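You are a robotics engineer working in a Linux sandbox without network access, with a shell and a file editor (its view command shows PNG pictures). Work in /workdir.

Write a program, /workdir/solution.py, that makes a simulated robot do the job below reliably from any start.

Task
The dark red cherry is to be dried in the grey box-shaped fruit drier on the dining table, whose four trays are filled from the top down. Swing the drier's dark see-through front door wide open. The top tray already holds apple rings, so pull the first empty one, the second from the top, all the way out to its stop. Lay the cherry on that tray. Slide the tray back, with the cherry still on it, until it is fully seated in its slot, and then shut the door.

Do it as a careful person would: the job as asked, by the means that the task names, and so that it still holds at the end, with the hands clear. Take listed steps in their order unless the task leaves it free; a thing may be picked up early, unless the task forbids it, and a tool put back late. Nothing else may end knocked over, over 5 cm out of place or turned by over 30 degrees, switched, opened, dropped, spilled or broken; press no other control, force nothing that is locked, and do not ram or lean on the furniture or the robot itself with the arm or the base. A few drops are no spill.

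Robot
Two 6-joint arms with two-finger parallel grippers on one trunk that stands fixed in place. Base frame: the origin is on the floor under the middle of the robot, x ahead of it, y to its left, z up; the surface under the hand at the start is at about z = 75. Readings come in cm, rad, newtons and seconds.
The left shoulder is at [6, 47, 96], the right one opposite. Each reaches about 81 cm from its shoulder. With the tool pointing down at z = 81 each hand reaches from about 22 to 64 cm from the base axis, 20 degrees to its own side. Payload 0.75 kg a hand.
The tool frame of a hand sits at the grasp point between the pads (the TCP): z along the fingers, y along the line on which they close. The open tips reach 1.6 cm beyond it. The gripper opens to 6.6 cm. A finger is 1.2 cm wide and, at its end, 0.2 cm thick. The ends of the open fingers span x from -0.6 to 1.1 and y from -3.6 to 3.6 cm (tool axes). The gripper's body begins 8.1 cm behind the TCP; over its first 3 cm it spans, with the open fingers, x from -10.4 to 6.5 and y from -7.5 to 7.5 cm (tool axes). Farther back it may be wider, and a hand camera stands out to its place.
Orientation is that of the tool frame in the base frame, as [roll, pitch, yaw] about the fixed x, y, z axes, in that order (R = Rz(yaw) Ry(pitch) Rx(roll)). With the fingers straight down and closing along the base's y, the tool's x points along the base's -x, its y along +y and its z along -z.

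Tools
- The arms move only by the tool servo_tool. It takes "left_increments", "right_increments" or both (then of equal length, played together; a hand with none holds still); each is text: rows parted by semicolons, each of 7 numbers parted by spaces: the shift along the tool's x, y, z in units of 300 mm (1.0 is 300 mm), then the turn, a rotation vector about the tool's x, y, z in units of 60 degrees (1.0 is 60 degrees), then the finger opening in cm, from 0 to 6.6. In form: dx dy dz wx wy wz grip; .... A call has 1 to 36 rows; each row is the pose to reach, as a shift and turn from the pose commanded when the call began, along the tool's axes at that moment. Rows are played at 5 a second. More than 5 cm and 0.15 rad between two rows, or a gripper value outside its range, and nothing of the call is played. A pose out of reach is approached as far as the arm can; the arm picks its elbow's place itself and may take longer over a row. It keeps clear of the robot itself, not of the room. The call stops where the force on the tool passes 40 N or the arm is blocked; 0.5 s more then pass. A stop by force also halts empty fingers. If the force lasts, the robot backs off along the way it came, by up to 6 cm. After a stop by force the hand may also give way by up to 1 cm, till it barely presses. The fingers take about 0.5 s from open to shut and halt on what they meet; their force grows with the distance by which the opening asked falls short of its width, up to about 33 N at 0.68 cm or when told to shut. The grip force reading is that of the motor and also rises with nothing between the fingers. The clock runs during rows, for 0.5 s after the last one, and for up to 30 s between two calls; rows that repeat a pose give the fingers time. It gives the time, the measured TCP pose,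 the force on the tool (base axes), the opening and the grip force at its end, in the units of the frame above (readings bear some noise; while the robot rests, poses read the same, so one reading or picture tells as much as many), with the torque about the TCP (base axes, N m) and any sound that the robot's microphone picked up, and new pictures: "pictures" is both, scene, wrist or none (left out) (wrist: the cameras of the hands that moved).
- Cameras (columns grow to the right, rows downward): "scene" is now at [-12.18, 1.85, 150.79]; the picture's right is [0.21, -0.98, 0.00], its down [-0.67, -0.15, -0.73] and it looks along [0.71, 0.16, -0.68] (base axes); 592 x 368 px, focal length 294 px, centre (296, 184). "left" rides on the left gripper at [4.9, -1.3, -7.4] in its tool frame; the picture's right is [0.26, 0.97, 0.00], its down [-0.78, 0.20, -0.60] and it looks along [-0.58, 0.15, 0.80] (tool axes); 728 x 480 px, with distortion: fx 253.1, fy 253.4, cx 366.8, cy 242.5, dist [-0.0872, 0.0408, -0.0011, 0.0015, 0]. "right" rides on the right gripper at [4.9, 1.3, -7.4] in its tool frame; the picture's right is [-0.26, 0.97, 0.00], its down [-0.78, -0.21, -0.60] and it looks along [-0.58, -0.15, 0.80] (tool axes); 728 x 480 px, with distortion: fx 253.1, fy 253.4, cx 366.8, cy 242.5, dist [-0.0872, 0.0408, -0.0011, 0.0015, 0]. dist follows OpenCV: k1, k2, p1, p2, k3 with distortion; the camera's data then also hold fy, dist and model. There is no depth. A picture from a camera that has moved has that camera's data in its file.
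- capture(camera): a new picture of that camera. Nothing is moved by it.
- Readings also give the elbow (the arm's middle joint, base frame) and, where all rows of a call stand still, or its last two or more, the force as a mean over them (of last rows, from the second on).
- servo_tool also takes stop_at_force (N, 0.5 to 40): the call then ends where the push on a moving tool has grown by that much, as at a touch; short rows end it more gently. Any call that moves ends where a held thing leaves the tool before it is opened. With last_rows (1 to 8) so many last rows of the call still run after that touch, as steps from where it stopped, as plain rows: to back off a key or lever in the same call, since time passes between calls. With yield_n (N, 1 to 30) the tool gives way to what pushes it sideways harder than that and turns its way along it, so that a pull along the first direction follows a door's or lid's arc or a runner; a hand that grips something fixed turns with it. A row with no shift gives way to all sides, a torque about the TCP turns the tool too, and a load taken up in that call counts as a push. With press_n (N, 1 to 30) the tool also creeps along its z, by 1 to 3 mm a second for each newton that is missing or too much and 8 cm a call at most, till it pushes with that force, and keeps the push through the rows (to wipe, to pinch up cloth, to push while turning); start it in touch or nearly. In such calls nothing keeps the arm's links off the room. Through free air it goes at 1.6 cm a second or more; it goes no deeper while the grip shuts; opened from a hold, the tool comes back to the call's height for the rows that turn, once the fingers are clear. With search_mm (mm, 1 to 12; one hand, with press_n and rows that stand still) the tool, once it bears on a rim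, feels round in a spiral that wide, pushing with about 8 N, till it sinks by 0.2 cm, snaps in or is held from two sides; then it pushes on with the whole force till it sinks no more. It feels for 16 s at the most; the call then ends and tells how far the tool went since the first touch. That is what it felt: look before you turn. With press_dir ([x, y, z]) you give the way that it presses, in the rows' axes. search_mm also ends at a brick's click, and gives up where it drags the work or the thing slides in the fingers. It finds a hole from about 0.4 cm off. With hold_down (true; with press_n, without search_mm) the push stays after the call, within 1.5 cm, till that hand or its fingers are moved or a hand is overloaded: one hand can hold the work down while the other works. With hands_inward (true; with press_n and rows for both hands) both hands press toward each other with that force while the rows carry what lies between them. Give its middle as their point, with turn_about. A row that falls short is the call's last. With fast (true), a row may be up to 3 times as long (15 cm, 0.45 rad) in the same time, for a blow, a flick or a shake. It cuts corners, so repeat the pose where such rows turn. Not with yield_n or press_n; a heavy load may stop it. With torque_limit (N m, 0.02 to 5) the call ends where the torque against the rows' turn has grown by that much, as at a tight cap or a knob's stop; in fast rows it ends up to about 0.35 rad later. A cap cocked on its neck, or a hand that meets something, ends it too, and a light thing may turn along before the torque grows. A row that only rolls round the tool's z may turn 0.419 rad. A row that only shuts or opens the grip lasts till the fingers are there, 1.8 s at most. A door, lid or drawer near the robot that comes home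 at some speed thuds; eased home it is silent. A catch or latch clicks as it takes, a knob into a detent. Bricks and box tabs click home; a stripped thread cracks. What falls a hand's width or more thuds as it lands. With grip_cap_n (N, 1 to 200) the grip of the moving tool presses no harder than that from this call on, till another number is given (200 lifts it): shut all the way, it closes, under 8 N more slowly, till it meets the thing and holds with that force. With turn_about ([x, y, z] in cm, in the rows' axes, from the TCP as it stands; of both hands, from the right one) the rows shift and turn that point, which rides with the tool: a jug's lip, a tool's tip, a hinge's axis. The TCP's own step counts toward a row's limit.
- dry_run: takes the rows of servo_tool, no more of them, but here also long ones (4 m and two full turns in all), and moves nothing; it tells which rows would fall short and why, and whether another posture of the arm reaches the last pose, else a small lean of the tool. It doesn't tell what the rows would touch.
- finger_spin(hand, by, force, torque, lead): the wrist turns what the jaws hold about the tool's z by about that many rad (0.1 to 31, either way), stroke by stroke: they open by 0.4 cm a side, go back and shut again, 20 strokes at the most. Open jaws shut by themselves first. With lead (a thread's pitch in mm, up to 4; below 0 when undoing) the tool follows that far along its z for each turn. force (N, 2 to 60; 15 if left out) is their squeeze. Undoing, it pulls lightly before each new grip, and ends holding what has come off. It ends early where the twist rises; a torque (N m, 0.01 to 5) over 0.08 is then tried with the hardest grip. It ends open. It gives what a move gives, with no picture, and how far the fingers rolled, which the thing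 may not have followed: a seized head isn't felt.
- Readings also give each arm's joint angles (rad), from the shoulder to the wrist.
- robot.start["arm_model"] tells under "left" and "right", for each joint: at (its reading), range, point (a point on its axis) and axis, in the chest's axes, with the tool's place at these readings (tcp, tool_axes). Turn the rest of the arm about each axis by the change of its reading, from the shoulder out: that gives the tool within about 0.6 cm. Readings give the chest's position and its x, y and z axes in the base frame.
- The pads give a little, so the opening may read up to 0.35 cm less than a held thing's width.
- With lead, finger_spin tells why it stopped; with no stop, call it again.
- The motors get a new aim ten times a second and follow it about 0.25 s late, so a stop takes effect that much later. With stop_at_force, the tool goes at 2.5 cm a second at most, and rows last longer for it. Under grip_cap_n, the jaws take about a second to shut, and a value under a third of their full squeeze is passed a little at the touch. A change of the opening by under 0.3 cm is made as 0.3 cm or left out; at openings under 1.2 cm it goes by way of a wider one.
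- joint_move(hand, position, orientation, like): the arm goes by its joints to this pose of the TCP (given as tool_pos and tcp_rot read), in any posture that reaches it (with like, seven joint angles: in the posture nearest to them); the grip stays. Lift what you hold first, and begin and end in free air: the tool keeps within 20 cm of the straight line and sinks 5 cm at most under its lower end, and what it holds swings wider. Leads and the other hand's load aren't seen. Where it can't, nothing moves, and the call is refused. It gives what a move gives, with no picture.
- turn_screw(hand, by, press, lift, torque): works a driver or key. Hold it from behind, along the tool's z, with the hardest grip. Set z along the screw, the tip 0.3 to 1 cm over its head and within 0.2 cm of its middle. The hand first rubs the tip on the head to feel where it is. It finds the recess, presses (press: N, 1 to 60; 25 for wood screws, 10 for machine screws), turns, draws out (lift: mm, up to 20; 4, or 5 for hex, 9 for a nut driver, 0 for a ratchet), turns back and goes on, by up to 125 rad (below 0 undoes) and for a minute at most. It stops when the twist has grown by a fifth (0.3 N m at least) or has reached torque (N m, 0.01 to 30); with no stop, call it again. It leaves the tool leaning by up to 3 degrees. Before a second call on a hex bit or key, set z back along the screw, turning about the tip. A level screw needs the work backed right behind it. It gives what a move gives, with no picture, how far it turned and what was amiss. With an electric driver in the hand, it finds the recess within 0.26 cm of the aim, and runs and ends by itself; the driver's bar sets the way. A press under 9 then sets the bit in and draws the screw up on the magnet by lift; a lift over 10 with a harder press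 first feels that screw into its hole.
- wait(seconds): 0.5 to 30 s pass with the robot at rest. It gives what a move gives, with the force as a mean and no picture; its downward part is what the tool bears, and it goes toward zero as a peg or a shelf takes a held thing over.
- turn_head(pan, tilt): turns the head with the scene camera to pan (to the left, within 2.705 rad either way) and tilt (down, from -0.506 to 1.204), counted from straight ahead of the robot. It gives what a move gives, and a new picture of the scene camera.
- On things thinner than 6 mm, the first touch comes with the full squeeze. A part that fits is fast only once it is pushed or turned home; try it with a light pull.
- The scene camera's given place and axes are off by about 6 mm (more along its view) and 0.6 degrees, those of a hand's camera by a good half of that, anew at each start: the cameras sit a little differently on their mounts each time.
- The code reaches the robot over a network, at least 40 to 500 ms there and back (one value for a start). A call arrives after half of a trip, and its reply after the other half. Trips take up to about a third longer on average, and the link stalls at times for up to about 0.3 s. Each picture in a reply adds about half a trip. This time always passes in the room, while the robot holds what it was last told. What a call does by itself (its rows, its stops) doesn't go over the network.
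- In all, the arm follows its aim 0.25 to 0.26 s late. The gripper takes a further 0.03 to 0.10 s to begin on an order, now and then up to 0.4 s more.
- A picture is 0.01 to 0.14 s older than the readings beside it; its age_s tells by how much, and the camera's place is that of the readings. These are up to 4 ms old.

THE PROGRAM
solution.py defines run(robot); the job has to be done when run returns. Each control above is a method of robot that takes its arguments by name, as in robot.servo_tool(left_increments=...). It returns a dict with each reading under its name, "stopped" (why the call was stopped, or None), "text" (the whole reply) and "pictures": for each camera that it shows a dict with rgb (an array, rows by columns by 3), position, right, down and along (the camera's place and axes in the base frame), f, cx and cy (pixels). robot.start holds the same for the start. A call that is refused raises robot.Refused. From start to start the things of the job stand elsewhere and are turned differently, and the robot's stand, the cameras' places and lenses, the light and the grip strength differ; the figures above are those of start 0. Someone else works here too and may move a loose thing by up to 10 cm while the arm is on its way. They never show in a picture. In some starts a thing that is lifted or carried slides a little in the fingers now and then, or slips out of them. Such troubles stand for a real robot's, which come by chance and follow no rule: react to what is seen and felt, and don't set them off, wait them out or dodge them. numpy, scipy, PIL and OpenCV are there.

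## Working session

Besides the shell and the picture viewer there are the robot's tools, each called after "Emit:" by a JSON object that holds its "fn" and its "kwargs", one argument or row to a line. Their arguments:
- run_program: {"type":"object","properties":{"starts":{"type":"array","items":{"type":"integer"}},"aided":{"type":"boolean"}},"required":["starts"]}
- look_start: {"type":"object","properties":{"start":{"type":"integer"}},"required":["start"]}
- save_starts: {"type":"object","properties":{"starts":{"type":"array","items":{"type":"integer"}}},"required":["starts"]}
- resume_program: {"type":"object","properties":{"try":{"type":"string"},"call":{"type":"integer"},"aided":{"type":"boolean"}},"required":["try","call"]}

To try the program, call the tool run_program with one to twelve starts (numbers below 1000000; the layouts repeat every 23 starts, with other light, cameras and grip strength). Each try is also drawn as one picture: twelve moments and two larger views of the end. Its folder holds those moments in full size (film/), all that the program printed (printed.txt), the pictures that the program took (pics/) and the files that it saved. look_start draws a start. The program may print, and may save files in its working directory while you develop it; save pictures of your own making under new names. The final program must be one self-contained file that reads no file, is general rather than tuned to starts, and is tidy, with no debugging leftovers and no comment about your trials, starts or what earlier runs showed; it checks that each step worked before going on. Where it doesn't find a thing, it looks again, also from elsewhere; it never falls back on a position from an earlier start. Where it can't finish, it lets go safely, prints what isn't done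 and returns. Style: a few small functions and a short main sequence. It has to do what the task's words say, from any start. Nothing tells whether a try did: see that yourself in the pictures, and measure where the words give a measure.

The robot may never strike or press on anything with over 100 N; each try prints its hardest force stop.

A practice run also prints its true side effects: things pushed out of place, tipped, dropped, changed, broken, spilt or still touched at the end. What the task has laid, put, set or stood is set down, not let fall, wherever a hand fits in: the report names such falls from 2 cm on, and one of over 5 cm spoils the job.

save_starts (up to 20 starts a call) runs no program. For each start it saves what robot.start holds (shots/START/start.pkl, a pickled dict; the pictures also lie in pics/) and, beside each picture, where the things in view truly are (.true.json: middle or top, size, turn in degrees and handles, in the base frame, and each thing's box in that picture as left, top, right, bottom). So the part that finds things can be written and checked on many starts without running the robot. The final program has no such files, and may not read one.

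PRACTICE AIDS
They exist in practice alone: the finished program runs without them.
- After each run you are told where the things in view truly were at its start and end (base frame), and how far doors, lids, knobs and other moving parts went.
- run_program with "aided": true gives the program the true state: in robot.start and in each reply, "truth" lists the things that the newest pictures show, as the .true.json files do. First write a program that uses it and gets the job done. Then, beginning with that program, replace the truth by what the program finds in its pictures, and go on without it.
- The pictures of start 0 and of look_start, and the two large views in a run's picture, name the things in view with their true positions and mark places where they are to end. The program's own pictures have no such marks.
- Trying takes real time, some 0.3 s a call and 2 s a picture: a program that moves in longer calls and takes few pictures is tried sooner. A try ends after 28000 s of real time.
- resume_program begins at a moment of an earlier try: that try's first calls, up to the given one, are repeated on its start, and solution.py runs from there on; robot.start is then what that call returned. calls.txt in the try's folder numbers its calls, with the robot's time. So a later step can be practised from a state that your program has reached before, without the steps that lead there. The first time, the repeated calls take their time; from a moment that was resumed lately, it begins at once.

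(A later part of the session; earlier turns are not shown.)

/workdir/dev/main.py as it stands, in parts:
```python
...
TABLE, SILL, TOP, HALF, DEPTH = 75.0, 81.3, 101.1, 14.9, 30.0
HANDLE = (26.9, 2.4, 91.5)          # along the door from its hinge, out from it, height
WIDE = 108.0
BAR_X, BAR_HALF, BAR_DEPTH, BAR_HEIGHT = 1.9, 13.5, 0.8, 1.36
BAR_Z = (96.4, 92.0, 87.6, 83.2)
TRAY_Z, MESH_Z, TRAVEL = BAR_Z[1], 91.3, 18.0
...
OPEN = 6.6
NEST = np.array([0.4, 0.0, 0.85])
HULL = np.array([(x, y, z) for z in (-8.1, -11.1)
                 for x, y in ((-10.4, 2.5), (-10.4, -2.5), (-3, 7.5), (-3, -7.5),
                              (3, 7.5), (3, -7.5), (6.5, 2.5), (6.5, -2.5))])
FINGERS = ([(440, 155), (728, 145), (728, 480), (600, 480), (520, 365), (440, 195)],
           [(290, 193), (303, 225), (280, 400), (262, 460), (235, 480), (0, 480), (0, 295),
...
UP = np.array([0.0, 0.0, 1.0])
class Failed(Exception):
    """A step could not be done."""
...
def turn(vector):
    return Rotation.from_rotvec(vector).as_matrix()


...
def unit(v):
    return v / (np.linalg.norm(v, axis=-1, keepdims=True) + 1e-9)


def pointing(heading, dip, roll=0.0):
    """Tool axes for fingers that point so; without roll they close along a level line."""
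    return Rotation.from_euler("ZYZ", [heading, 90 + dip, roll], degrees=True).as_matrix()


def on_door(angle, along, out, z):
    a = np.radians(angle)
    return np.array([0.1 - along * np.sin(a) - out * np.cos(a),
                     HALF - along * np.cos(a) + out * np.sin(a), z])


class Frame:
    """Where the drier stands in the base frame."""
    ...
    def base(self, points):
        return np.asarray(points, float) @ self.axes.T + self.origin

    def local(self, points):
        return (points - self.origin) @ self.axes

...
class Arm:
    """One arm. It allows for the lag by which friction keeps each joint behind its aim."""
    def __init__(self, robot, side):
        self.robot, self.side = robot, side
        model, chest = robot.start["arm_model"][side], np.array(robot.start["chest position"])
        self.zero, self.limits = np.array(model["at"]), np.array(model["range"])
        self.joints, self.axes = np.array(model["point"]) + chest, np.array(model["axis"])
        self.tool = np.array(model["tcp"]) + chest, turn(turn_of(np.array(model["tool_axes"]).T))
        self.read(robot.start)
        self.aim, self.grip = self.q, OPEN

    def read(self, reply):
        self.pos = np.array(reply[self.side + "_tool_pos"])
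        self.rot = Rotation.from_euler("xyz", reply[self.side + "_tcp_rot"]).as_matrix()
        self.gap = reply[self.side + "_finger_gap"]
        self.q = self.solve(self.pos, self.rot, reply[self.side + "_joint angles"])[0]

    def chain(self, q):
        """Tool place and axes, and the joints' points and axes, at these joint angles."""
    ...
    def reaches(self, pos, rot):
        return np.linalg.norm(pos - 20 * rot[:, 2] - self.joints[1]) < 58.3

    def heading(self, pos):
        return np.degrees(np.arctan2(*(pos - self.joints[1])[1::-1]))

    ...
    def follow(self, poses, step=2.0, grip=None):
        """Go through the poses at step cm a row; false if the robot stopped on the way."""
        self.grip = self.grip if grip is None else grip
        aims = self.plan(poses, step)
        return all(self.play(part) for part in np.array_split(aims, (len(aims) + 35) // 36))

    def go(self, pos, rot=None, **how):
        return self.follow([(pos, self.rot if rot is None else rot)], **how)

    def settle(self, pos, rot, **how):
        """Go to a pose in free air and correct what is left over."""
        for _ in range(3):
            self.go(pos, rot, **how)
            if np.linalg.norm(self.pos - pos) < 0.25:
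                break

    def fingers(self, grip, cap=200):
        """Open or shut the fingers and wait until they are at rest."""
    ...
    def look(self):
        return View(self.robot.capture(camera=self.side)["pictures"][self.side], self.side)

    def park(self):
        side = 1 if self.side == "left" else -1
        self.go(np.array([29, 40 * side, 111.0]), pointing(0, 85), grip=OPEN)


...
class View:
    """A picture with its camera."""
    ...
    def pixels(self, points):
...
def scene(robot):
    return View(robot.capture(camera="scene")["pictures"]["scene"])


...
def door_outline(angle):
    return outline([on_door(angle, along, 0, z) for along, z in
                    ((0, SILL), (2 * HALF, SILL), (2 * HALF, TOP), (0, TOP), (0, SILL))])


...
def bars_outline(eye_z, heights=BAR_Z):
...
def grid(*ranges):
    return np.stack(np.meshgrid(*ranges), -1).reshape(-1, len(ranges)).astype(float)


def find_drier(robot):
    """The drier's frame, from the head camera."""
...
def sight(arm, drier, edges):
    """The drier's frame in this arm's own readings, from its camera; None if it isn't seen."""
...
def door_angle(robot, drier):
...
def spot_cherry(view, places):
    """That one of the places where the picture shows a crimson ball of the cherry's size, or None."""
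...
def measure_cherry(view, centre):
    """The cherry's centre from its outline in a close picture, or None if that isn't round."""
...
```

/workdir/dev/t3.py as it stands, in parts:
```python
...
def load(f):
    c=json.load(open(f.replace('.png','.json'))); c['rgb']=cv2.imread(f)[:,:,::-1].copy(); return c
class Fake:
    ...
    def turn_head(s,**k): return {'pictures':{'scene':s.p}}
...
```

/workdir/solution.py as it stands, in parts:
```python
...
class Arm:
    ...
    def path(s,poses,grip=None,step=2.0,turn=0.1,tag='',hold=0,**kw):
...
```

View /workdir/start0/pics/000_scene.png

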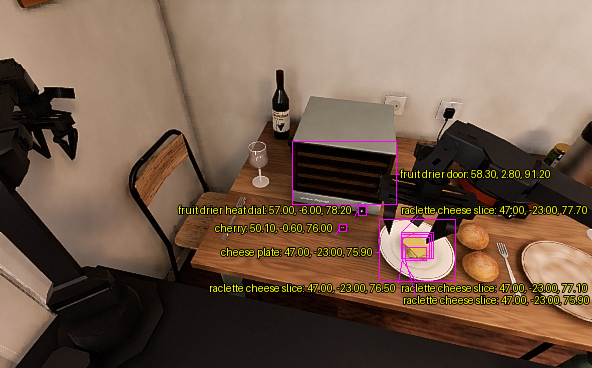

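```bash
cd /workdir; cp dev/main.py dev/main_v0.py
python3 - <<'E'
s=open('dev/main.py').read()
s=s.replace('WIDE = 108.0\n','HALFWAY, WIDE = 52.0, 106.0\n')
s=s.replace('''        self.aim, self.grip = self.q, OPEN

''','''        self.aim, self.grip = self.q, OPEN
        self.drier = None               # the drier's frame as this arm's readings have it

''')
s+='''

# ---------------------------------------------------------------- door

def arc(start, end):
    return np.linspace(start, end, int(abs(end - start) / 4) + 2)[1:]


def locate(arm, drier, edges, target, axes):
    """Bring the hand before a part of the drier and learn there how it stands to the drier."""
    rot = drier.axes @ axes
    for back, aside in ((10, 0), (14, 0), (12, 3), (12, -3)):
        arm.go(drier.base(target + (0, aside, 0)) - back * rot[:, 2], rot, grip=OPEN)
        arm.drier = sight(arm, drier, edges)
        if arm.drier:
            return
    raise Failed(f"the {arm.side} hand's camera did not find the drier")


def swing_by_handle(arm, drier, start, end):
    axes = pointing(10, 35)
    rot, handle = drier.axes @ axes, on_door(start, *HANDLE)
    arm.go(drier.base(handle + (-10, -12, 12)), rot)
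    if not arm.drier:
        locate(arm, drier, door_outline(start), handle, axes)
    handle = arm.drier.base(handle)
    arm.go(handle - 9 * rot[:, 2], rot, grip=3.4)
    arm.settle(handle - 4 * rot[:, 2], rot)
    arm.go(handle, rot, step=1)
    arm.fingers(0)
    if 0.3 < arm.gap < 1.1:
        arm.follow([(arm.drier.base(on_door(a, *HANDLE)), rot) for a in arc(start, end)], step=1)
    arm.fingers(2.5)
    back = arm.pos - 9 * rot[:, 2]
    arm.follow([(back, rot), (back + (0, -12, 8), rot)])
    arm.park()


def straddling(arm, drier, angle):
    """The pose with one finger on each side of the door's top edge, as upright as the arm can."""
    pos = drier.base(on_door(angle, 23, 0, TOP - 2))
    upright = drier.axes @ pointing(90 - angle - 90, 90)
    lean = turn(UP * np.radians(arm.heading(pos))) @ (0, -1, 0)
    for tilt in np.radians(np.arange(0, 45, 1.0)):
        rot = turn(lean * tilt) @ upright
        if arm.reaches(pos + 6 * UP, rot):
            break
    return pos, rot


def swing_by_edge(arm, drier, start, end):
    pos, rot = straddling(arm, drier, start)
    arm.go(pos + 8 * UP, rot, grip=OPEN)
    if arm.go(pos, rot, step=1):
        arm.fingers(2.0)
        arm.follow([straddling(arm, drier, a) for a in arc(start, end)], step=1)
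        arm.fingers(5.0)
    arm.go(arm.pos + 9 * UP)
    arm.park()


def open_door(left, right, drier):
    for _ in range(6):
        angle = door_angle(left.robot, drier)
        if angle > WIDE - 6:
            return
        if angle < HALFWAY - 8:
            swing_by_handle(right, drier, angle if angle > 4 else 0, HALFWAY + 3)
        else:
            swing_by_edge(left, right.drier or drier, angle, WIDE)
    raise Failed("the door did not open")


def shut_door(left, right, drier):
    for _ in range(6):
        angle = door_angle(left.robot, drier)
        if angle < 2:
            return
        if angle > HALFWAY + 5:
            swing_by_edge(left, left.drier, angle, HALFWAY - 4)
        else:
            swing_by_handle(right, drier, angle, -1.5)
    raise Failed("the door did not shut")


# ---------------------------------------------------------------- tray

def slide_tray(arm, drier, start, end):
    """Pinch the tray's front bar and slide it; gives how far out the tray then stands."""
    axes = pointing(-15, 28, 90)
    rot = drier.axes @ axes
    bar = np.array([BAR_X + BAR_DEPTH / 2, 3, TRAY_Z])
    above = drier.base((-22, 3, 109))
    arm.go(above, rot)
    if not arm.drier:
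        locate(arm, drier, bars_outline(96), bar, axes)
    first, last = (arm.drier.base(bar - (out, 0, 0)) for out in (start, end))
    arm.go(first - 8 * rot[:, 2], rot, grip=3.2)
    arm.settle(first - 4 * rot[:, 2], rot)
    arm.go(first, rot, step=1)
    arm.fingers(0)
    held = arm.pos
    if 1.0 < arm.gap < 2.0:
        arm.go(held + last - first + 1.0 * unit(last - first), rot, step=0.7)
    out = start - (arm.pos - held) @ drier.axes[:, 0]
    note("tray", out, arm.gap)
    arm.fingers(3.2)
    arm.follow([(arm.pos - 6 * rot[:, 2], rot), (above, rot)])
    arm.park()
    return out


# ---------------------------------------------------------------- cherry

def reaching(arm, drier, cherry):
    """The steepest tool axes for the cherry's place that keep the gripper off the drier."""
    for dip in range(75, 39, -3):
        rot = pointing(arm.heading(cherry), dip)
        pos = cherry - rot @ NEST
        if arm.reaches(pos, rot) and drier.local(pos + HULL @ rot.T)[:, 0].max() < -2.5:
            break
    return rot


def find_cherry(arm, drier):
    places = drier.base(grid(np.arange(-33, -1, 0.25), np.arange(-40, 25, 0.25), [TABLE + 1]))
    cherry = spot_cherry(scene(arm.robot), places)
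    if cherry is None:
        raise Failed("the cherry was not found")
    return cherry


def watch_cherry(arm, cherry):
    """The cherry's place in the arm's readings, from its camera; None if it isn't seen."""
    view = arm.look()
    sweep = np.arange(-13, 13, 0.3)
    spot = spot_cherry(view, cherry + grid(sweep, sweep, [0]))
    return None if spot is None else measure_cherry(view, spot)


def pick_cherry(arm, drier):
    cherry = find_cherry(arm, drier)
    rot = reaching(arm, drier, cherry)
    arm.go(cherry - 22 * rot[:, 2], rot, grip=OPEN)
    back = 9
    for _ in range(14):
        if back == 9:
            rot = reaching(arm, drier, cherry)
        arm.settle(cherry - rot @ (NEST + (0, 0, back)), rot, step=1.5)
        seen = watch_cherry(arm, cherry)
        if seen is None:
            return False
        moved, cherry = np.linalg.norm(seen - cherry), seen
        note("cherry", back, moved, (cherry - arm.pos) @ arm.rot)
        if moved > 2:
            back = 9
        elif back:
            back = {9: 3, 3: 0}[back]
        elif moved < 0.4:
            break
    arm.fingers(3.2)
    arm.fingers(0, cap=4)
    arm.look()
    arm.go(arm.pos + 3 * UP, step=1)
    arm.look()
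    waiting = drier.base((-23, -18, TABLE + 5))
    arm.go(waiting, pointing(arm.heading(waiting), 55), step=1)
    return 1.6 < arm.gap < 2.6


def lay_cherry(arm, drier):
    place = arm.drier.base((-9, -5, MESH_Z + 1))
    rot = pointing(arm.heading(place), 50)
    place = place - rot @ NEST
    arm.follow([(np.r_[arm.pos[:2], place[2] + 3.5], rot), (place + 3.5 * UP, rot)], step=1.5)
    arm.look()
    arm.go(place, rot, step=0.5)
    arm.look()
    arm.fingers(3.5, cap=4)
    arm.look()
    arm.go(place - 8 * rot[:, 2], rot, step=1, grip=OPEN)
    seen = watch_cherry(arm, place)
    arm.park()
    return seen is not None


def run(robot):
    left, right = Arm(robot, "left"), Arm(robot, "right")
    left.park()
    right.park()
    drier = find_drier(robot)
    open_door(left, right, drier)
    pick_cherry(right, drier)
    out = slide_tray(left, drier, 0, TRAVEL)
    scene(robot)
    lay_cherry(right, drier)
    scene(robot)
    slide_tray(left, drier, out, 0)
    shut_door(left, right, drier)
'''
open('dev/main.py','w').write(s)
E
cat > dev/spy.py <<'E'


# ================================================================ development only
import sys as _sys, pickle as _pickle, time as _time
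np.set_printoptions(precision=2, suppress=True, linewidth=200)
_LOG = open("log.txt", "w")


def note(*a):
    print("    #", *[round(float(v), 2) if isinstance(v, (float, np.floating)) else v for v in a], file=_LOG, flush=True)


class Spy:
    def __init__(s, robot):
        s.r, s.start, s.Refused, s.n, s.old = robot, robot.start, robot.Refused, 0, {}

    def __getattr__(s, name):
        def call(**kw):
            f, names = _sys._getframe(1), []
            while f and f.f_code.co_name != "run":
                if f.f_code.co_name[0] != "<":
                    names.append(f.f_code.co_name)
                f = f.f_back
            r = getattr(s.r, name)(**kw)
            s.n += 1
            line = f"[{s.n}] {'<'.join(n for n in names if n not in ('play','follow'))} t={r.get('time')}"
            for side in ("left", "right"):
                if side + "_increments" in kw:
                    line += (f" {side[0].upper()} n={kw[side + '_increments'].count(';') + 1} p={np.array(r[side + '_tool_pos'])} F={np.array(r[side + '_ft_force'])}"
                             f" gap={r[side + '_finger_gap']} gf={r[side + '_grasp_force']} q={np.array(r[side + '_joint angles'])[[0,1,3,4,5,6]]}")
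            if r.get("stopped"):
                line += f" STOP {r['stopped']}"
            extra = [l for l in r.get("text", "").split("\n") if any(w in l.lower() for w in ("sound", "hear", "click", "thud", "short", "slid", "slip"))]
            print(line, *extra, file=_LOG, flush=True)
            for t in r.get("truth") or []:
                if t["name"] == "cherry" or "moves" in t and ("door" in t["name"] or "upper" in t["name"]):
                    v = t.get("now", t["centre"])
                    if s.old.get(t["name"]) != v:
                        print("        T", t["name"], v, file=_LOG, flush=True)
                    s.old[t["name"]] = v
            return r
        return call


_run = run


def run(robot):
    t = _time.process_time()
    _run(Spy(robot))
    note("cpu", _time.process_time() - t)
E
cat > dev/build.sh <<'E'
cd /workdir; cat dev/main.py dev/spy.py $1 > solution.py; python3 -m py_compile solution.py
E
cat > dev/sim.py <<'E'
"""kinematic dry check of main.py: reach, joint limits, clearances"""
import sys,pickle,json; sys.path.insert(0,'/workdir/dev')
import numpy as np, main as M
from main import *
np.set_printoptions(precision=2,suppress=True,linewidth=190)
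M.note=lambda *a: None
def boxd(P,lo,hi): return np.linalg.norm(np.maximum(np.maximum(np.array(lo)-P,P-np.array(hi)),0),axis=1).min()
class World:
    def __init__(s,i,origin=None,cherry=None):
        s.start=pickle.load(open(f'/workdir/shots/{i}/start.pkl','rb'))
        th={t['name']:t for c in('scene','left','right') for t in json.load(open(f'/workdir/shots/{i}/pics/000_{c}.true.json'))['things']}
        s.d=Frame(np.array(th['fruit drier door']['pivot'])-[.1,14.9,85],0); s.cherry=s.d.local(np.array(th['cherry']['centre']))
        if origin is not None: s.d=Frame(origin,0)
        if cherry is not None: s.cherry=np.array(cherry,float)
        s.door=0; s.out=0; s.rep={}; s.body={}
    def record(s,arm,q,prev):
        f=sys._getframe(2); names=[]
        while f and f.f_code.co_name!='run': names.append(f.f_code.co_name); f=f.f_back
        tag=next((n for n in names if n in('park','swing_by_handle','swing_by_edge','slide_tray','pick_cherry','lay_cherry','find_cherry')),'?')+arm.side[0]
        p,R,pts,_=arm.chain(q); L=s.d.local
        hull=L(p+HULL@R.T); link=L(np.r_[np.linspace(pts[1],pts[3],10),np.linspace(pts[3],pts[5],20),np.linspace(pts[5],p-12*R[:,2],6)])
        s.body[arm.side]=np.r_[hull,link,L(p)[None]]
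        tcp=L(p)
        if arm.grip<=2.0 and 'swing' in tag:
            v=tcp[:2]-[.1,HALF]; s.door=max(0,np.degrees(np.arctan2(-v[0],-v[1]))-(5.1 if 'handle' in tag else 0))
        if arm.grip==0 and 'tray' in tag: s.out=np.clip(2.3-tcp[0],0,18)
        door=np.array([on_door(s.door,a,0,z) for a in np.linspace(0,30,16) for z in np.linspace(81.3,101.1,11)])
        dd=lambda P: np.linalg.norm(P[:,None]-door[None],axis=2).min()
        ob=lambda P: min(boxd(P,(0,-15,75),(30,15,101.1)),boxd(P,(-31,-99,0),(99,99,75)),boxd(P,(1.9-s.out,-13.5,91.3),(2,13.5,92.7)),boxd(P,(4,25,75),(12,33,91.5)),boxd(P,(-21,-36,75),(-1,-16,77)))
        other=s.body.get('left' if arm.side=='right' else 'right')
        v=dict(hull=ob(hull),hdoor=dd(hull),link=ob(link),ldoor=dd(link),q5=abs(q[5]),lim=np.minimum(q-arm.limits[:,0],arm.limits[:,1]-q)[[0,1,3,4,5,6]].min(),
               dq=-np.abs(q-prev).max(),arms=99 if other is None else np.linalg.norm(s.body[arm.side][:,None]-other[None],axis=2).min(),miss=-arm.worst)
        r=s.rep.setdefault(tag,{})
        for k in v: r[k]=min(r.get(k,99),v[k])
def play(arm,aims,**o):
    w=arm.robot
    for q in aims: w.record(arm,q,arm.q); arm.q=q
    arm.aim=arm.q; arm.pos,arm.rot=arm.chain(arm.q)[:2]; arm.worst=0
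    arm.gap=arm.grip if arm.grip>0 else (1.5 if arm.side=='left' else .55 if arm.pos[2]>85 and abs(np.degrees(np.arcsin(-arm.rot[2,2]))-35)<2 else 2.1)
    if arm.side=='right' and arm.gap==2.1: w.cherry=w.d.local(arm.pos+arm.rot@NEST)
    arm.heard=''
    return True
_solve=Arm.solve
def solve(arm,*a):
    q,m=_solve(arm,*a); arm.worst=max(getattr(arm,'worst',0),m); return q,m
Arm.play=play; Arm.solve=solve; Arm.lags=lambda s,q:(np.zeros(7),np.zeros(7)); Arm.look=lambda s:None
M.find_drier=lambda r:r.d; M.sight=lambda a,d,e:d; M.door_angle=lambda r,d:r.door; M.scene=lambda r:None
M.find_cherry=lambda a,d:d.base(a.robot.cherry); M.watch_cherry=lambda a,*c:a.robot.d.base(a.robot.cherry)
M.tray_out=lambda r,d:r.out
def check(*a,**k):
    w=World(*a,**k); c=w.cherry.copy(); M.run(w); print(a,k,w.d.origin,c)
    for t,r in w.rep.items(): print('   %-17s'%t,' '.join(f'{k}={abs(v):5.2f}' for k,v in r.items()))
if __name__=='__main__':
    for i in sys.argv[1:]: check(int(i))
E
sh dev/build.sh; time python3 dev/sim.py 0 3 4 2 20
```

```text
(0,) {} [58.  3.  0.] [-7.9 -3.6 76. ]
   parkl             hull=19.47 hdoor=12.47 link=27.18 ldoor=19.12 q5= 0.97 lim= 0.54 dq= 0.19 arms=21.30 miss= 0.00
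   parkr             hull=11.60 hdoor=17.00 link=17.01 ldoor=23.11 q5= 0.58 lim= 0.52 dq= 0.15 arms=37.37 miss= 0.00
   swing_by_handler  hull= 4.00 hdoor= 3.63 link=11.28 ldoor= 8.79 q5= 0.53 lim= 0.56 dq= 0.16 arms=27.55 miss= 0.00
   swing_by_edgel    hull=12.72 hdoor= 6.53 link=21.38 ldoor=10.04 q5= 1.27 lim= 0.48 dq= 0.17 arms=30.20 miss= 0.00
   pick_cherryr      hull= 2.73 hdoor=14.52 link=12.09 ldoor=25.39 q5= 0.01 lim= 0.28 dq= 0.07 arms=39.79 miss= 0.01
   slide_trayl       hull= 0.79 hdoor= 4.22 link= 6.94 ldoor= 7.61 q5= 0.46 lim= 0.44 dq= 0.09 arms= 8.62 miss= 0.00
   lay_cherryr       hull= 2.65 hdoor=18.92 link= 9.70 ldoor=28.73 q5= 0.00 lim= 0.67 dq= 0.15 arms=36.20 miss= 0.05
(3,) {} [63.  8.  0.] [-26.3 -18.8  76. ]
   parkl             hull=19.94 hdoor=13.49 link=27.56 ldoor=19.11 q5= 0.82 lim= 0.52 dq= 0.19 arms=21.29 miss= 0.00
   parkr             hull=11.47 hdoor=17.16 link=16.89 ldoor=23.25 q5= 0.62 lim= 0.47 dq= 0.10 arms=32.31 miss= 0.00
   swing_by_handler  hull= 4.00 hdoor= 3.63 link=11.28 ldoor= 8.79 q5= 0.59 lim= 0.32 dq= 0.11 arms=22.63 miss= 0.00
   swing_by_edgel    hull=12.98 hdoor= 6.51 link=21.57 ldoor=10.03 q5= 1.29 lim= 0.46 dq= 0.17 arms=35.79 miss= 0.00
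   pick_cherryr      hull= 7.48 hdoor=31.26 link=13.52 ldoor=42.36 q5= 0.08 lim= 0.58 dq= 0.09 arms=41.71 miss= 0.00
   slide_trayl       hull= 0.79 hdoor= 4.22 link= 6.94 ldoor= 8.48 q5= 0.35 lim= 0.42 dq= 0.10 arms= 8.63 miss= 0.00
   lay_cherryr       hull= 2.65 hdoor=18.92 link= 9.70 ldoor=28.72 q5= 0.11 lim= 0.38 dq= 0.15 arms=33.48 miss= 0.00Traceback (most recent call last):
  File "/workdir/dev/sim.py", line 54, in <module>
    for i in sys.argv[1:]: check(int(i))
                           ~~~~~^^^^^^^^
  File "/workdir/dev/sim.py", line 51, in check
    w=World(*a,**k); c=w.cherry.copy(); M.run(w); print(a,k,w.d.origin,c)
  File "/workdir/dev/sim.py", line 12, in __init__
    s.d=Frame(np.array(th['fruit drier door']['pivot'])-[.1,14.9,85],0); s.cherry=s.d.local(np.array(th['cherry']['centre']))
                                                                                                     ~~^^^^^^^^^^
KeyError: 'cherry'

real	0m4.696s
user	0m4.390s
sys	0m0.173s
```

```bash
cd /workdir; python3 - <<'E'
s=open('dev/main.py').read()
s=s.replace("pointing(90 - angle - 90, 90)","pointing(90 - angle, 90)")
s=s.replace('''    for dip in range(75, 39, -3):
        rot = pointing(arm.heading(cherry), dip)
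        pos = cherry - rot @ NEST
        if arm.reaches(pos, rot) and drier.local(pos + HULL @ rot.T)[:, 0].max() < -2.5:
            break
''','''    for dip in range(78, 39, -2):
        rot = pointing(arm.heading(cherry) - 20, dip)
        pos = cherry - rot @ NEST
        body = drier.local(pos + HULL @ rot.T)
        if arm.reaches(pos, rot) and all((body[:, 0] < -2) | (body[:, 2] > TOP + 3)):
            break
''')
s=s.replace("arm.go(waiting, pointing(arm.heading(waiting), 55), step=1)","arm.go(waiting, pointing(arm.heading(waiting) - 20, 62), step=1)")
s=s.replace("rot = pointing(arm.heading(place), 50)","rot = reaching(arm, drier, place)")
open('dev/main.py','w').write(s)
s=open('dev/sim.py').read()
s=s.replace("s.cherry=s.d.local(np.array(th['cherry']['centre']))","s.cherry=s.d.local(np.array(th['cherry']['centre'])) if 'cherry' in th else np.array([-8,-8,76.])")
open('dev/sim.py','w').write(s)
import pickle
print(pickle.load(open('shots/0/start.pkl','rb'))['arm_model']['right'])
E
python3 dev/sim.py 0 3 4 2 20
cat > dev/x1.py <<'E'


def run(robot):
    robot = Spy(robot)
    left, right = Arm(robot, "left"), Arm(robot, "right")
    left.park(); right.park()
    robot.turn_head(pan=0, tilt=0.55)
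    for roll, grip in ((0, 6.6), (0, 2.0), (-90, 2.0), (-90, 6.6)):
        right.go(np.array([24, 4, 128.]), pointing(90, 0, roll - 30), grip=grip)
        right.fingers(grip)
        note(right.pos, right.rot)
        scene(robot)
E
sh dev/build.sh dev/x1.py
```

```text
{'at': [1.04266, 0.15848, 0.0, 1.30132, 0.0, 1.69297, 1.04039], 'range': [[-3.05433, 3.05433], [-1.81514, 1.22173], [0.0, 0.0], [0.03491, 3.10669], [-3.05433, 3.05433], [-1.8326, 2.19911], [-3.05433, 3.05433]], 'point': [[6.0, -47.0, -4.81], [6.0, -47.0, 0.0], [6.0, -47.0, 0.0], [11.35, -37.83, 28.69], [21.36, -20.66, 30.9], [26.37, -12.08, 32.01], [26.31, -12.18, 21.54]], 'axis': [[0.0, 0.0, 1.0], [-0.8638, 0.5039, 0.0], [0.0, 0.0, 0.0], [-0.8638, 0.5039, 0.0], [0.5008, 0.8584, 0.1109], [-0.8638, 0.5039, 0.0001], [-0.0057, -0.0095, -0.9999]], 'slides': [False, False, False, False, False, False, False], 'tcp': [26.27, -12.27, 12.04], 'tool_axes': [[-1.0, -0.0014, 0.0049], [-0.0015, 1.0, -0.0095], [-0.0049, -0.0095, -0.9999]]}
(0,) {} [58.  3.  0.] [-7.9 -3.6 76. ]
   parkl             hull=18.18 hdoor=12.47 link=27.11 ldoor=19.36 q5= 0.97 lim= 0.54 dq= 0.18 arms=21.99 miss= 0.00
   parkr             hull=12.12 hdoor=17.00 link=19.48 ldoor=23.11 q5= 0.58 lim= 0.52 dq= 0.15 arms=33.38 miss= 0.00
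   swing_by_handler  hull= 4.00 hdoor= 3.63 link=11.28 ldoor= 8.79 q5= 0.53 lim= 0.56 dq= 0.16 arms=27.55 miss= 0.00
   swing_by_edgel    hull=11.06 hdoor= 6.29 link=21.38 ldoor=10.04 q5= 1.27 lim= 0.48 dq= 0.16 arms=31.28 miss= 0.00
   pick_cherryr      hull= 2.01 hdoor=14.55 link=12.53 ldoor=23.84 q5= 0.28 lim= 0.24 dq= 0.08 arms=34.77 miss= 0.00
   slide_trayl       hull= 0.79 hdoor= 4.22 link= 6.94 ldoor= 7.61 q5= 0.46 lim= 0.44 dq= 0.09 arms= 8.14 miss= 0.00
   lay_cherryr       hull= 3.24 hdoor=15.38 link=11.81 ldoor=24.58 q5= 0.32 lim= 0.39 dq= 0.18 arms=32.22 miss= 0.00
(3,) {} [63.  8.  0.] [-26.3 -18.8  76. ]
   parkl             hull=18.71 hdoor=13.49 link=27.50 ldoor=19.35 q5= 0.82 lim= 0.52 dq= 0.18 arms=21.95 miss= 0.00
   parkr             hull=11.49 hdoor=17.16 link=17.08 ldoor=23.25 q5= 0.62 lim= 0.47 dq= 0.10 arms=31.83 miss= 0.00
   swing_by_handler  hull= 4.00 hdoor= 3.63 link=11.28 ldoor= 8.79 q5= 0.59 lim= 0.32 dq= 0.11 arms=22.63 miss= 0.00
   swing_by_edgel    hull=11.40 hdoor= 6.32 link=21.57 ldoor=10.03 q5= 1.29 lim= 0.47 dq= 0.16 arms=36.90 miss= 0.00
   pick_cherryr      hull= 8.47 hdoor=31.70 link=13.65 ldoor=41.30 q5= 0.39 lim= 0.58 dq= 0.13 arms=40.13 miss= 0.00
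   slide_trayl       hull= 0.79 hdoor= 4.22 link= 6.94 ldoor= 8.48 q5= 0.35 lim= 0.42 dq= 0.10 arms= 8.10 miss= 0.00
   lay_cherryr       hull= 2.50 hdoor=18.42 link= 9.43 ldoor=27.23 q5= 0.40 lim= 0.35 dq= 0.16 arms=30.84 miss= 0.00
(4,) {} [58. -2.  0.] [-8. -8. 76.]
   parkl             hull=18.13 hdoor=11.94 link=27.24 ldoor=18.83 q5= 1.03 lim= 0.47 dq= 0.17 arms=21.78 miss= 0.00
   parkr             hull=11.83 hdoor=16.98 link=19.32 ldoor=23.07 q5= 0.51 lim= 0.54 dq= 0.18 arms=37.63 miss= 0.00
   swing_by_handler  hull= 4.00 hdoor= 3.63 link=11.28 ldoor= 8.79 q5= 0.43 lim= 0.62 dq= 0.21 arms=31.84 miss= 0.00
   swing_by_edgel    hull=11.38 hdoor= 5.94 link=21.93 ldoor=10.03 q5= 1.07 lim= 0.51 dq= 0.15 arms=27.54 miss= 0.00
   pick_cherryr      hull= 2.13 hdoor=18.91 link=12.15 ldoor=27.59 q5= 0.24 lim= 0.45 dq= 0.07 arms=42.04 miss= 0.00
   slide_trayl       hull= 0.79 hdoor= 4.22 link= 6.94 ldoor= 5.40 q5= 0.56 lim= 0.30 dq= 0.09 arms= 7.63 miss= 0.00
   lay_cherryr       hull= 2.83 hdoor=15.32 link=11.95 ldoor=24.16 q5= 0.28 lim= 0.55 dq= 0.23 arms=36.52 miss= 0.00
(2,) {} [58.  3.  0.] [-16.4  -2.5  76. ]
   parkl             hull=18.18 hdoor=12.47 link=27.11 ldoor=19.36 q5= 0.97 lim= 0.51 dq= 0.18 arms=21.99 miss= 0.00
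   parkr             hull=12.12 hdoor=17.00 link=19.48 ldoor=23.11 q5= 0.58 lim= 0.51 dq= 0.15 arms=33.38 miss= 0.00
   swing_by_handler  hull= 4.00 hdoor= 3.63 link=11.28 ldoor= 8.79 q5= 0.53 lim= 0.56 dq= 0.16 arms=27.55 miss= 0.00
   swing_by_edgel    hull=11.06 hdoor= 6.29 link=21.38 ldoor=10.04 q5= 1.27 lim= 0.49 dq= 0.16 arms=31.28 miss= 0.00
   pick_cherryr      hull= 7.75 hdoor=13.08 link=13.65 ldoor=23.01 q5= 0.28 lim= 0.26 dq= 0.11 arms=29.87 miss= 0.00
   slide_trayl       hull= 0.79 hdoor= 4.22 link= 6.94 ldoor= 7.61 q5= 0.46 lim= 0.44 dq= 0.09 arms= 8.14 miss= 0.00
   lay_cherryr       hull= 3.24 hdoor=15.38 link=11.81 ldoor=24.58 q5= 0.32 lim= 0.39 dq= 0.18 arms=32.22 miss= 0.00
(20,) {} [53.  8.  0.] [-29.  -8.  76.]
   parkl             hull=17.21 hdoor=12.71 link=25.93 ldoor=19.25 q5= 1.04 lim= 0.35 dq= 0.17 arms=21.87 miss= 0.00
   parkr             hull=11.91 hdoor=16.80 link=19.29 ldoor=22.90 q5= 0.72 lim= 0.46 dq= 0.13 arms=28.40 miss= 0.00
   swing_by_handler  hull= 4.00 hdoor= 3.63 link=11.28 ldoor= 8.79 q5= 0.67 lim= 0.42 dq= 0.13 arms=24.07 miss= 0.00
   swing_by_edgel    hull= 9.74 hdoor= 6.61 link=19.72 ldoor=10.05 q5= 1.32 lim= 0.28 dq= 0.12 arms=33.29 miss= 0.00
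   pick_cherryr      hull= 8.58 hdoor=21.09 link=13.65 ldoor=32.11 q5= 0.29 lim= 0.54 dq= 0.12 arms=29.57 miss= 0.00
   slide_trayl       hull= 0.79 hdoor= 4.22 link= 6.93 ldoor= 9.19 q5= 0.44 lim= 0.56 dq= 0.09 arms= 8.03 miss= 0.00
   lay_cherryr       hull= 3.45 hdoor=15.41 link=11.67 ldoor=25.19 q5= 0.33 lim= 0.40 dq= 0.17 arms=27.02 miss= 0.00
```

Emit:
{"fn": "run_program", "kwargs": {
  "starts": [0],
  "aided": true
}}

```text
start 0: the program ran to its end; ended at 32 s after 15 calls; force stops 0; side effects: none; picture: runs/008_start0/film.png
truly, at the start (base frame, cm): fruit drier door middle [58.3, 2.8, 91.2], turned to 0.2 degrees (shut 0.0, open 110.0); cherry middle [50.1, -0.6, 76.0], turned 108.0 degrees; raclette cheese slice middle [47.0, -23.0, 77.7], turned -48.0 degrees; raclette cheese slice middle [47.0, -23.0, 77.1], turned -62.0 degrees; raclette cheese slice middle [47.0, -23.0, 76.5], turned -76.0 degrees; raclette cheese slice middle [47.0, -23.0, 75.9], turned -90.0 degrees; cheese plate middle [47.0, -23.0, 75.9], turned -90.0 degrees; fruit drier heat dial middle [57.0, -6.0, 78.2], turned to 0.0 degrees (shut 0.0, open 200.0)
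truly, at the end (base frame, cm): fruit drier door middle [58.3, 2.8, 91.2], turned to 0.2 degrees (shut 0.0, open 110.0); cherry middle [50.1, -0.6, 76.0], turned 108.0 degrees; fork middle [47.0, 35.5, 75.1], turned -90.0 degrees
truly, parts that move: fruit drier door turns from 0 (shut) to 110 (open) degrees: 0.2 at the start, 0.2 to 0.2 on the way, 0.2 at the end; fruit drier heat dial turns from 0 (shut) to 200 (open) degrees: 0 at the start, 0 to 0 on the way, 0 at the end
```

```bash
cd /workdir; cat runs/008_start0/log.txt; ls runs/008_start0/pics; python3 - <<'E'
import sys,glob; sys.path.insert(0,'dev')
from t3 import *
import re
fs=sorted(glob.glob('runs/008_start0/pics/*_scene.png'))[-4:]
ims=[]
for f,roll in zip(fs,(0,0,-90,-90)):
    p=load(f); v=View(p); im=((p['rgb']/255.)**0.45*255).astype('uint8')[:,:,::-1]
    im=cv2.resize(im,None,fx=3,fy=3,interpolation=cv2.INTER_CUBIC)
    R=pointing(90,0,roll-30); P=np.array([24,4,128.])
    for q in list(HULL)+[(0,0,0),(0,0,1.6)]:
        u=(v.pixels(P+R@np.array(q))+.5)*3; cv2.circle(im,tuple(int(x) for x in u),3,(0,255,0) if q[2]>-9 else (0,0,255),-1)
    c=((v.pixels(P-8*R[:,2])+.5)*3).astype(int); ims.append(im[max(0,c[1]-260):max(0,c[1]-260)+520,c[0]-380:c[0]+380])
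cv2.imwrite('dev/a.png',np.vstack([np.hstack(ims[:2]),np.hstack(ims[2:])]))
E
```

```text
[1] go<park t=4.4 L n=19 p=[ 28.86  39.91 111.42] F=[-6.9  4.2 -8.7] gap=6.59 gf=0.1 q=[ 0.35 -0.44  1.83 -0.05  1.66  0.34]
        T fruit drier door 0.2
        T cherry [50.1, -0.6, 76.0]
[2] go<park t=8.4 R n=17 p=[ 28.79 -40.04 111.35] F=[11.   4.9  7.2] gap=6.59 gf=0.0 q=[ 0.31 -0.44  1.83 -0.01  1.67  0.31]
[3]  t=9.7
[4] go t=17.7 R n=36 p=[ 23.69   3.57 129.23] F=[ -9.4 -12.8  -7.8] gap=6.59 gf=0.1 q=[ 1.05 -0.02  1.5   1.46  0.53 -1.97]
[5] fingers t=18.7 R n=2 p=[ 23.69   3.57 129.27] F=[ -9.2 -10.9  -6.2] gap=6.59 gf=0.1 q=[ 1.05 -0.02  1.5   1.46  0.53 -1.97]
    # [ 23.69   3.57 129.27] [[ 0.52 -0.86  0.  ]
 [ 0.02  0.01  1.  ]
 [-0.86 -0.52  0.02]]
[6] scene t=None
[7] go t=20.1 R n=3 p=[ 23.76   3.6  128.78] F=[-0.1  0.6  3.8] gap=2.03 gf=0.1 q=[ 1.04 -0.01  1.5   1.46  0.53 -1.97]
[8] fingers t=21.1 R n=2 p=[ 23.77   3.61 128.73] F=[-1.1 -0.2  2.7] gap=2.03 gf=0.1 q=[ 1.04 -0.01  1.5   1.46  0.53 -1.96]
    # [ 23.77   3.61 128.73] [[ 0.5  -0.86 -0.  ]
 [ 0.01  0.    1.  ]
 [-0.86 -0.5   0.01]]
[9] scene t=None
[10] go t=26.9 R n=25 p=[ 23.68   3.67 129.22] F=[ -5.4 -13.3  -6.8] gap=2.03 gf=0.0 q=[ 1.05 -0.01  1.49  1.43  0.53 -3.06]
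[11] fingers t=27.9 R n=2 p=[ 23.68   3.68 129.25] F=[ -5.  -10.4  -6.1] gap=2.03 gf=0.2 q=[ 1.05 -0.01  1.49  1.43  0.53 -3.06]
    # [ 23.68   3.68 129.25] [[ 1.    0.08  0.  ]
 [-0.    0.01  1.  ]
 [ 0.08 -1.    0.01]]
[12] scene t=None
[13] go t=30.6 R n=9 p=[ 23.81   3.69 128.82] F=[-2.1  1.   4.9] gap=6.59 gf=0.0 q=[ 1.04 -0.01  1.5   1.44  0.53 -3.06]
[14] fingers t=31.6 R n=2 p=[ 23.81   3.7  128.77] F=[-1.7 -0.2  4.9] gap=6.59 gf=0.0 q=[ 1.04 -0.01  1.5   1.44  0.53 -3.06]
    # [ 23.81   3.7  128.77] [[ 1.    0.07  0.  ]
 [-0.    0.01  1.  ]
 [ 0.07 -1.    0.01]]
[15] scene t=None
000_left.json
000_left.png
000_right.json
000_right.png
000_scene.json
000_scene.png
004_scene.json
004_scene.png
008_scene.json
008_scene.png
011_scene.json
011_scene.png
015_scene.json
015_scene.png
018_scene.json
018_scene.png
```

View /workdir/dev/a.png

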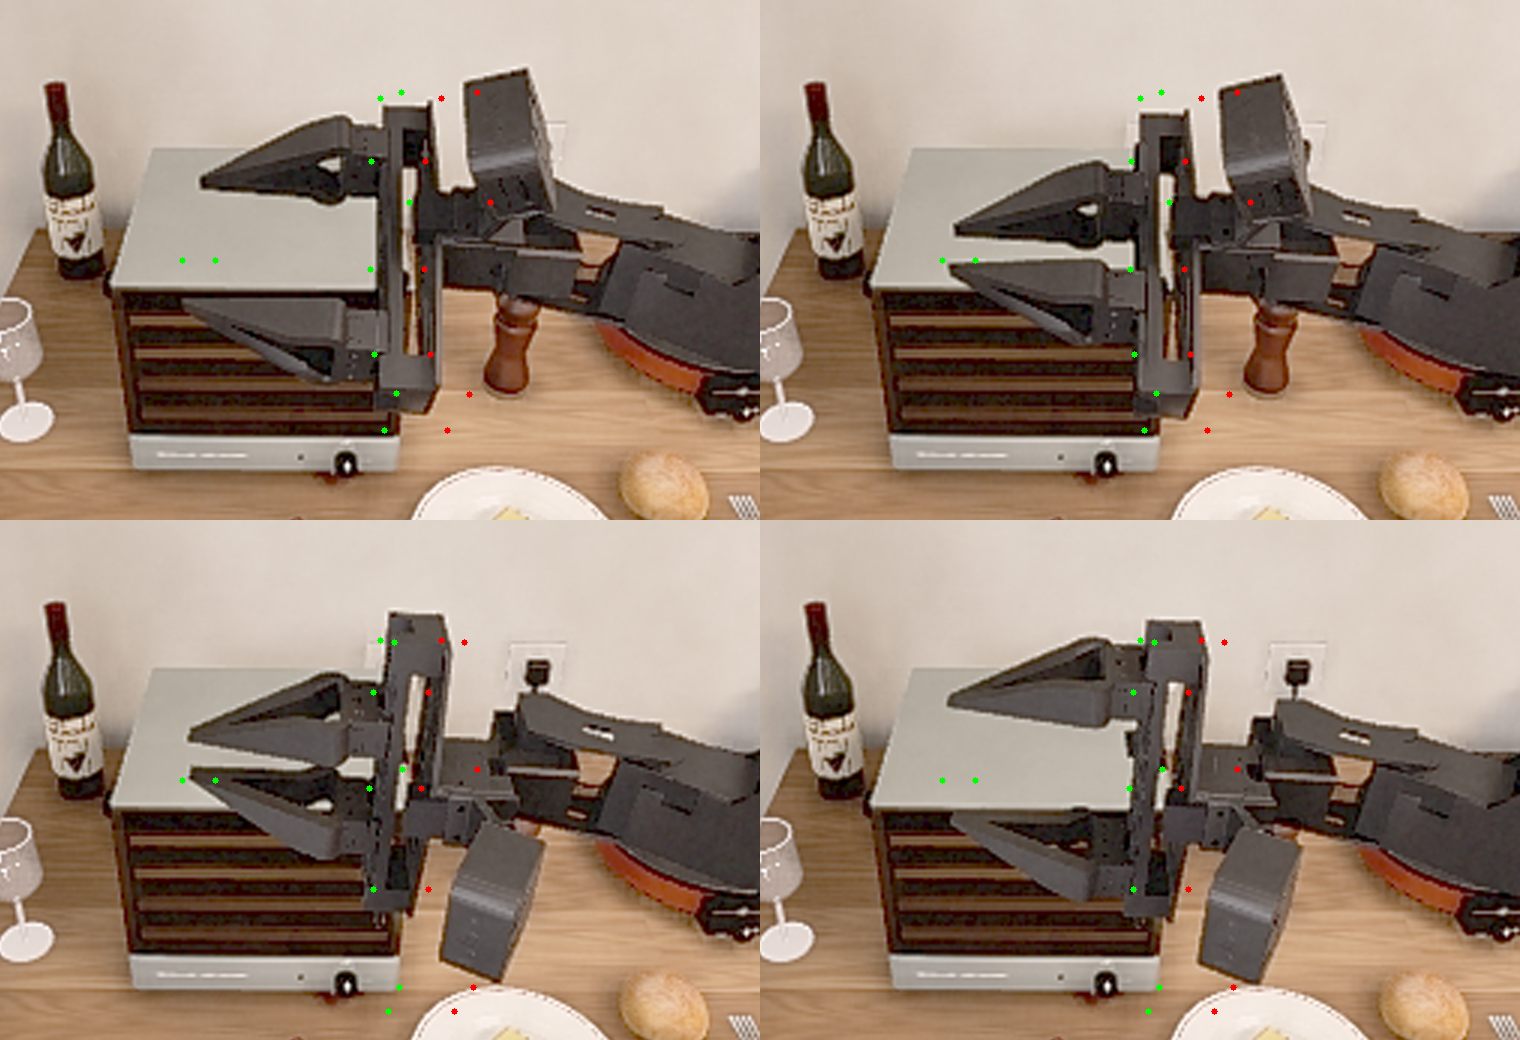

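```bash
cd /workdir; python3 - <<'E'
s=open('dev/main.py').read()
a=s.index('HULL = '); b=s.index('FINGERS = ')
s=s[:a]+'''HULL = np.array([(x, side * y, z) for side in (-1, 1) for x, y, z in (
    (-2.5, 7.5, -8.1), (2.5, 7.5, -8.1), (6.5, 2.5, -7.4), (-10.4, 2.5, -10.5))])
'''+s[b:]
s=s.replace("axes = pointing(-15, 28, 90)","axes = pointing(-15, 20, 90)")
s=s.replace("bar = np.array([BAR_X + BAR_DEPTH / 2, 3, TRAY_Z])","bar = np.array([BAR_X, 3, TRAY_Z])")
s=s.replace("arm.go(first - 8 * rot[:, 2], rot, grip=3.2)","arm.go(first - 8 * rot[:, 2], rot, grip=3.0)")
s=s.replace('''    arm.go(first, rot, step=1)
    arm.fingers(0)
''','''    arm.go(first, rot, step=1)
    arm.look()
    arm.fingers(0)
    arm.look()
''')
s=s.replace('''    arm.fingers(3.2)
    arm.follow([(arm.pos - 6''','''    arm.fingers(3.0)
    arm.follow([(arm.pos - 6''')
open('dev/main.py','w').write(s)
E
python3 dev/sim.py 4 | grep tray; sh dev/build.sh
```

```text
   slide_trayl       hull= 1.31 hdoor= 4.29 link= 7.99 ldoor= 4.77 q5= 0.54 lim= 0.32 dq= 0.09 arms= 8.92 miss= 0.00
```

Emit:
{"fn": "run_program", "kwargs": {
  "starts": [0],
  "aided": true
}}

```text
start 0: the program crashed; ended at 304 s after 140 calls; force stops 3, the hardest at 40 N; side effects: drier door is still touched; picture: runs/009_start0/film.png
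truly, at the start (base frame, cm): fruit drier door middle [58.3, 2.8, 91.2], turned to 0.2 degrees (shut 0.0, open 110.0); cherry middle [50.1, -0.6, 76.0], turned 108.0 degrees; raclette cheese slice middle [47.0, -23.0, 77.7], turned -48.0 degrees; raclette cheese slice middle [47.0, -23.0, 77.1], turned -62.0 degrees; raclette cheese slice middle [47.0, -23.0, 76.5], turned -76.0 degrees; raclette cheese slice middle [47.0, -23.0, 75.9], turned -90.0 degrees; cheese plate middle [47.0, -23.0, 75.9], turned -90.0 degrees; fruit drier heat dial middle [57.0, -6.0, 78.2], turned to 0.0 degrees (shut 0.0, open 200.0)
truly, at the end (base frame, cm): fruit drier door middle [40.5, 5.5, 91.2], turned to 101.8 degrees (shut 0.0, open 110.0); fruit drier upper tray middle [58.2, -6.9, 91.2], slid to 15.64 (shut 0.0, open 18.0); cherry middle [54.2, -7.4, 92.3], turned -50.0 degrees; fruit drier upper tray top [59.9, -6.2, 91.3], turned 110.0 degrees; raclette cheese slice middle [47.0, -23.0, 77.7], turned -48.0 degrees; raclette cheese slice middle [47.0, -23.0, 77.1], turned -62.0 degrees; raclette cheese slice middle [47.0, -23.0, 76.5], turned -76.0 degrees; raclette cheese slice middle [47.0, -23.0, 75.9], turned -90.0 degrees; cheese plate middle [47.0, -23.0, 75.9], turned -90.0 degrees; fruit drier heat dial middle [62.6, -14.8, 78.2], turned to 0.0 degrees (shut 0.0, open 200.0); fruit drier top tray middle [72.8, -1.5, 95.6], slid to 0.05 (shut 0.0, open 18.0); fork middle [47.0, 35.5, 75.1], turned -90.0 degrees; fruit drier lower tray middle [72.8, -1.5, 86.8], slid to 0.02 (shut 0.0, open 18.0); fruit drier bottom tray middle [72.9, -1.5, 82.4], slid to 0.0 (shut 0.0, open 18.0); fruit drier middle [74.5, -0.8, 88.1], turned -70.0 degrees
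truly, parts that move: fruit drier door turns from 0 (shut) to 110 (open) degrees: 0.2 at the start, -0 to 108.5 on the way, 101.8 at the end; fruit drier heat dial turns from 0 (shut) to 200 (open) degrees: 0 at the start, 0 to 0 on the way, 0 at the end; pepper mill head turns from 0 (shut) to 360 (open) degrees: -0 at the start, -0 to -0 on the way, -0 at the end; fruit drier upper tray slides from 0 (shut) to 180 (open) mm: 0.4 at the start, 0.1 to 180 on the way, 156.4 at the end; fruit drier top tray slides from 0 (shut) to 180 (open) mm: 0.5 at the start, 0.5 to 0.5 on the way, 0.5 at the end; fruit drier lower tray slides from 0 (shut) to 180 (open) mm: 0.2 at the start, 0.2 to 0.2 on the way, 0.2 at the end; fruit drier bottom tray slides from 0 (shut) to 180 (open) mm: 0 at the start, 0 to 0 on the way, 0 at the end
Traceback (most recent call last):
  File "solution.py", line 672, in run
    _run(Spy(robot))
    ~~~~^^^^^^^^^^^^
  File "solution.py", line 622, in run
    shut_door(left, right, drier)
    ~~~~~~~~~^^^^^^^^^^^^^^^^^^^^
  File "solution.py", line 502, in shut_door
    swing_by_handle(right, drier, angle, -1.5)
    ~~~~~~~~~~~~~~~^^^^^^^^^^^^^^^^^^^^^^^^^^^
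  File "solution.py", line 449, in swing_by_handle
    arm.go(handle, rot, step=1)
    ~~~~~~^^^^^^^^^^^^^^^^^^^^^
  File "solution.py", line 170, in go
    return self.follow([(pos, self.rot if rot is None else rot)], **how)
           ~~~~~~~~~~~^^^^^^^^^^^^^^^^^^^^^^^^^^^^^^^^^^^^^^^^^^^^^^^^^^
  File "solution.py", line 167, in follow
    return all(self.play(part) for part in np.array_split(aims, (len(aims) + 35) // 36))
  File "solution.py", line 167, in <genexpr>
    return all(self.play(part) for part in np.array_split(aims, (len(aims) + 35) // 36))
               ~~~~~~~~~^^^^^^
  File "solution.py", line 158, in play
    reply = self.robot.servo_tool(**{self.side + "_increments": text}, **options)
  File "solution.py", line 646, in call
    r = getattr(s.r, name)(**kw)
Refused: row 1 steps farther than a row can; nothing moved
```

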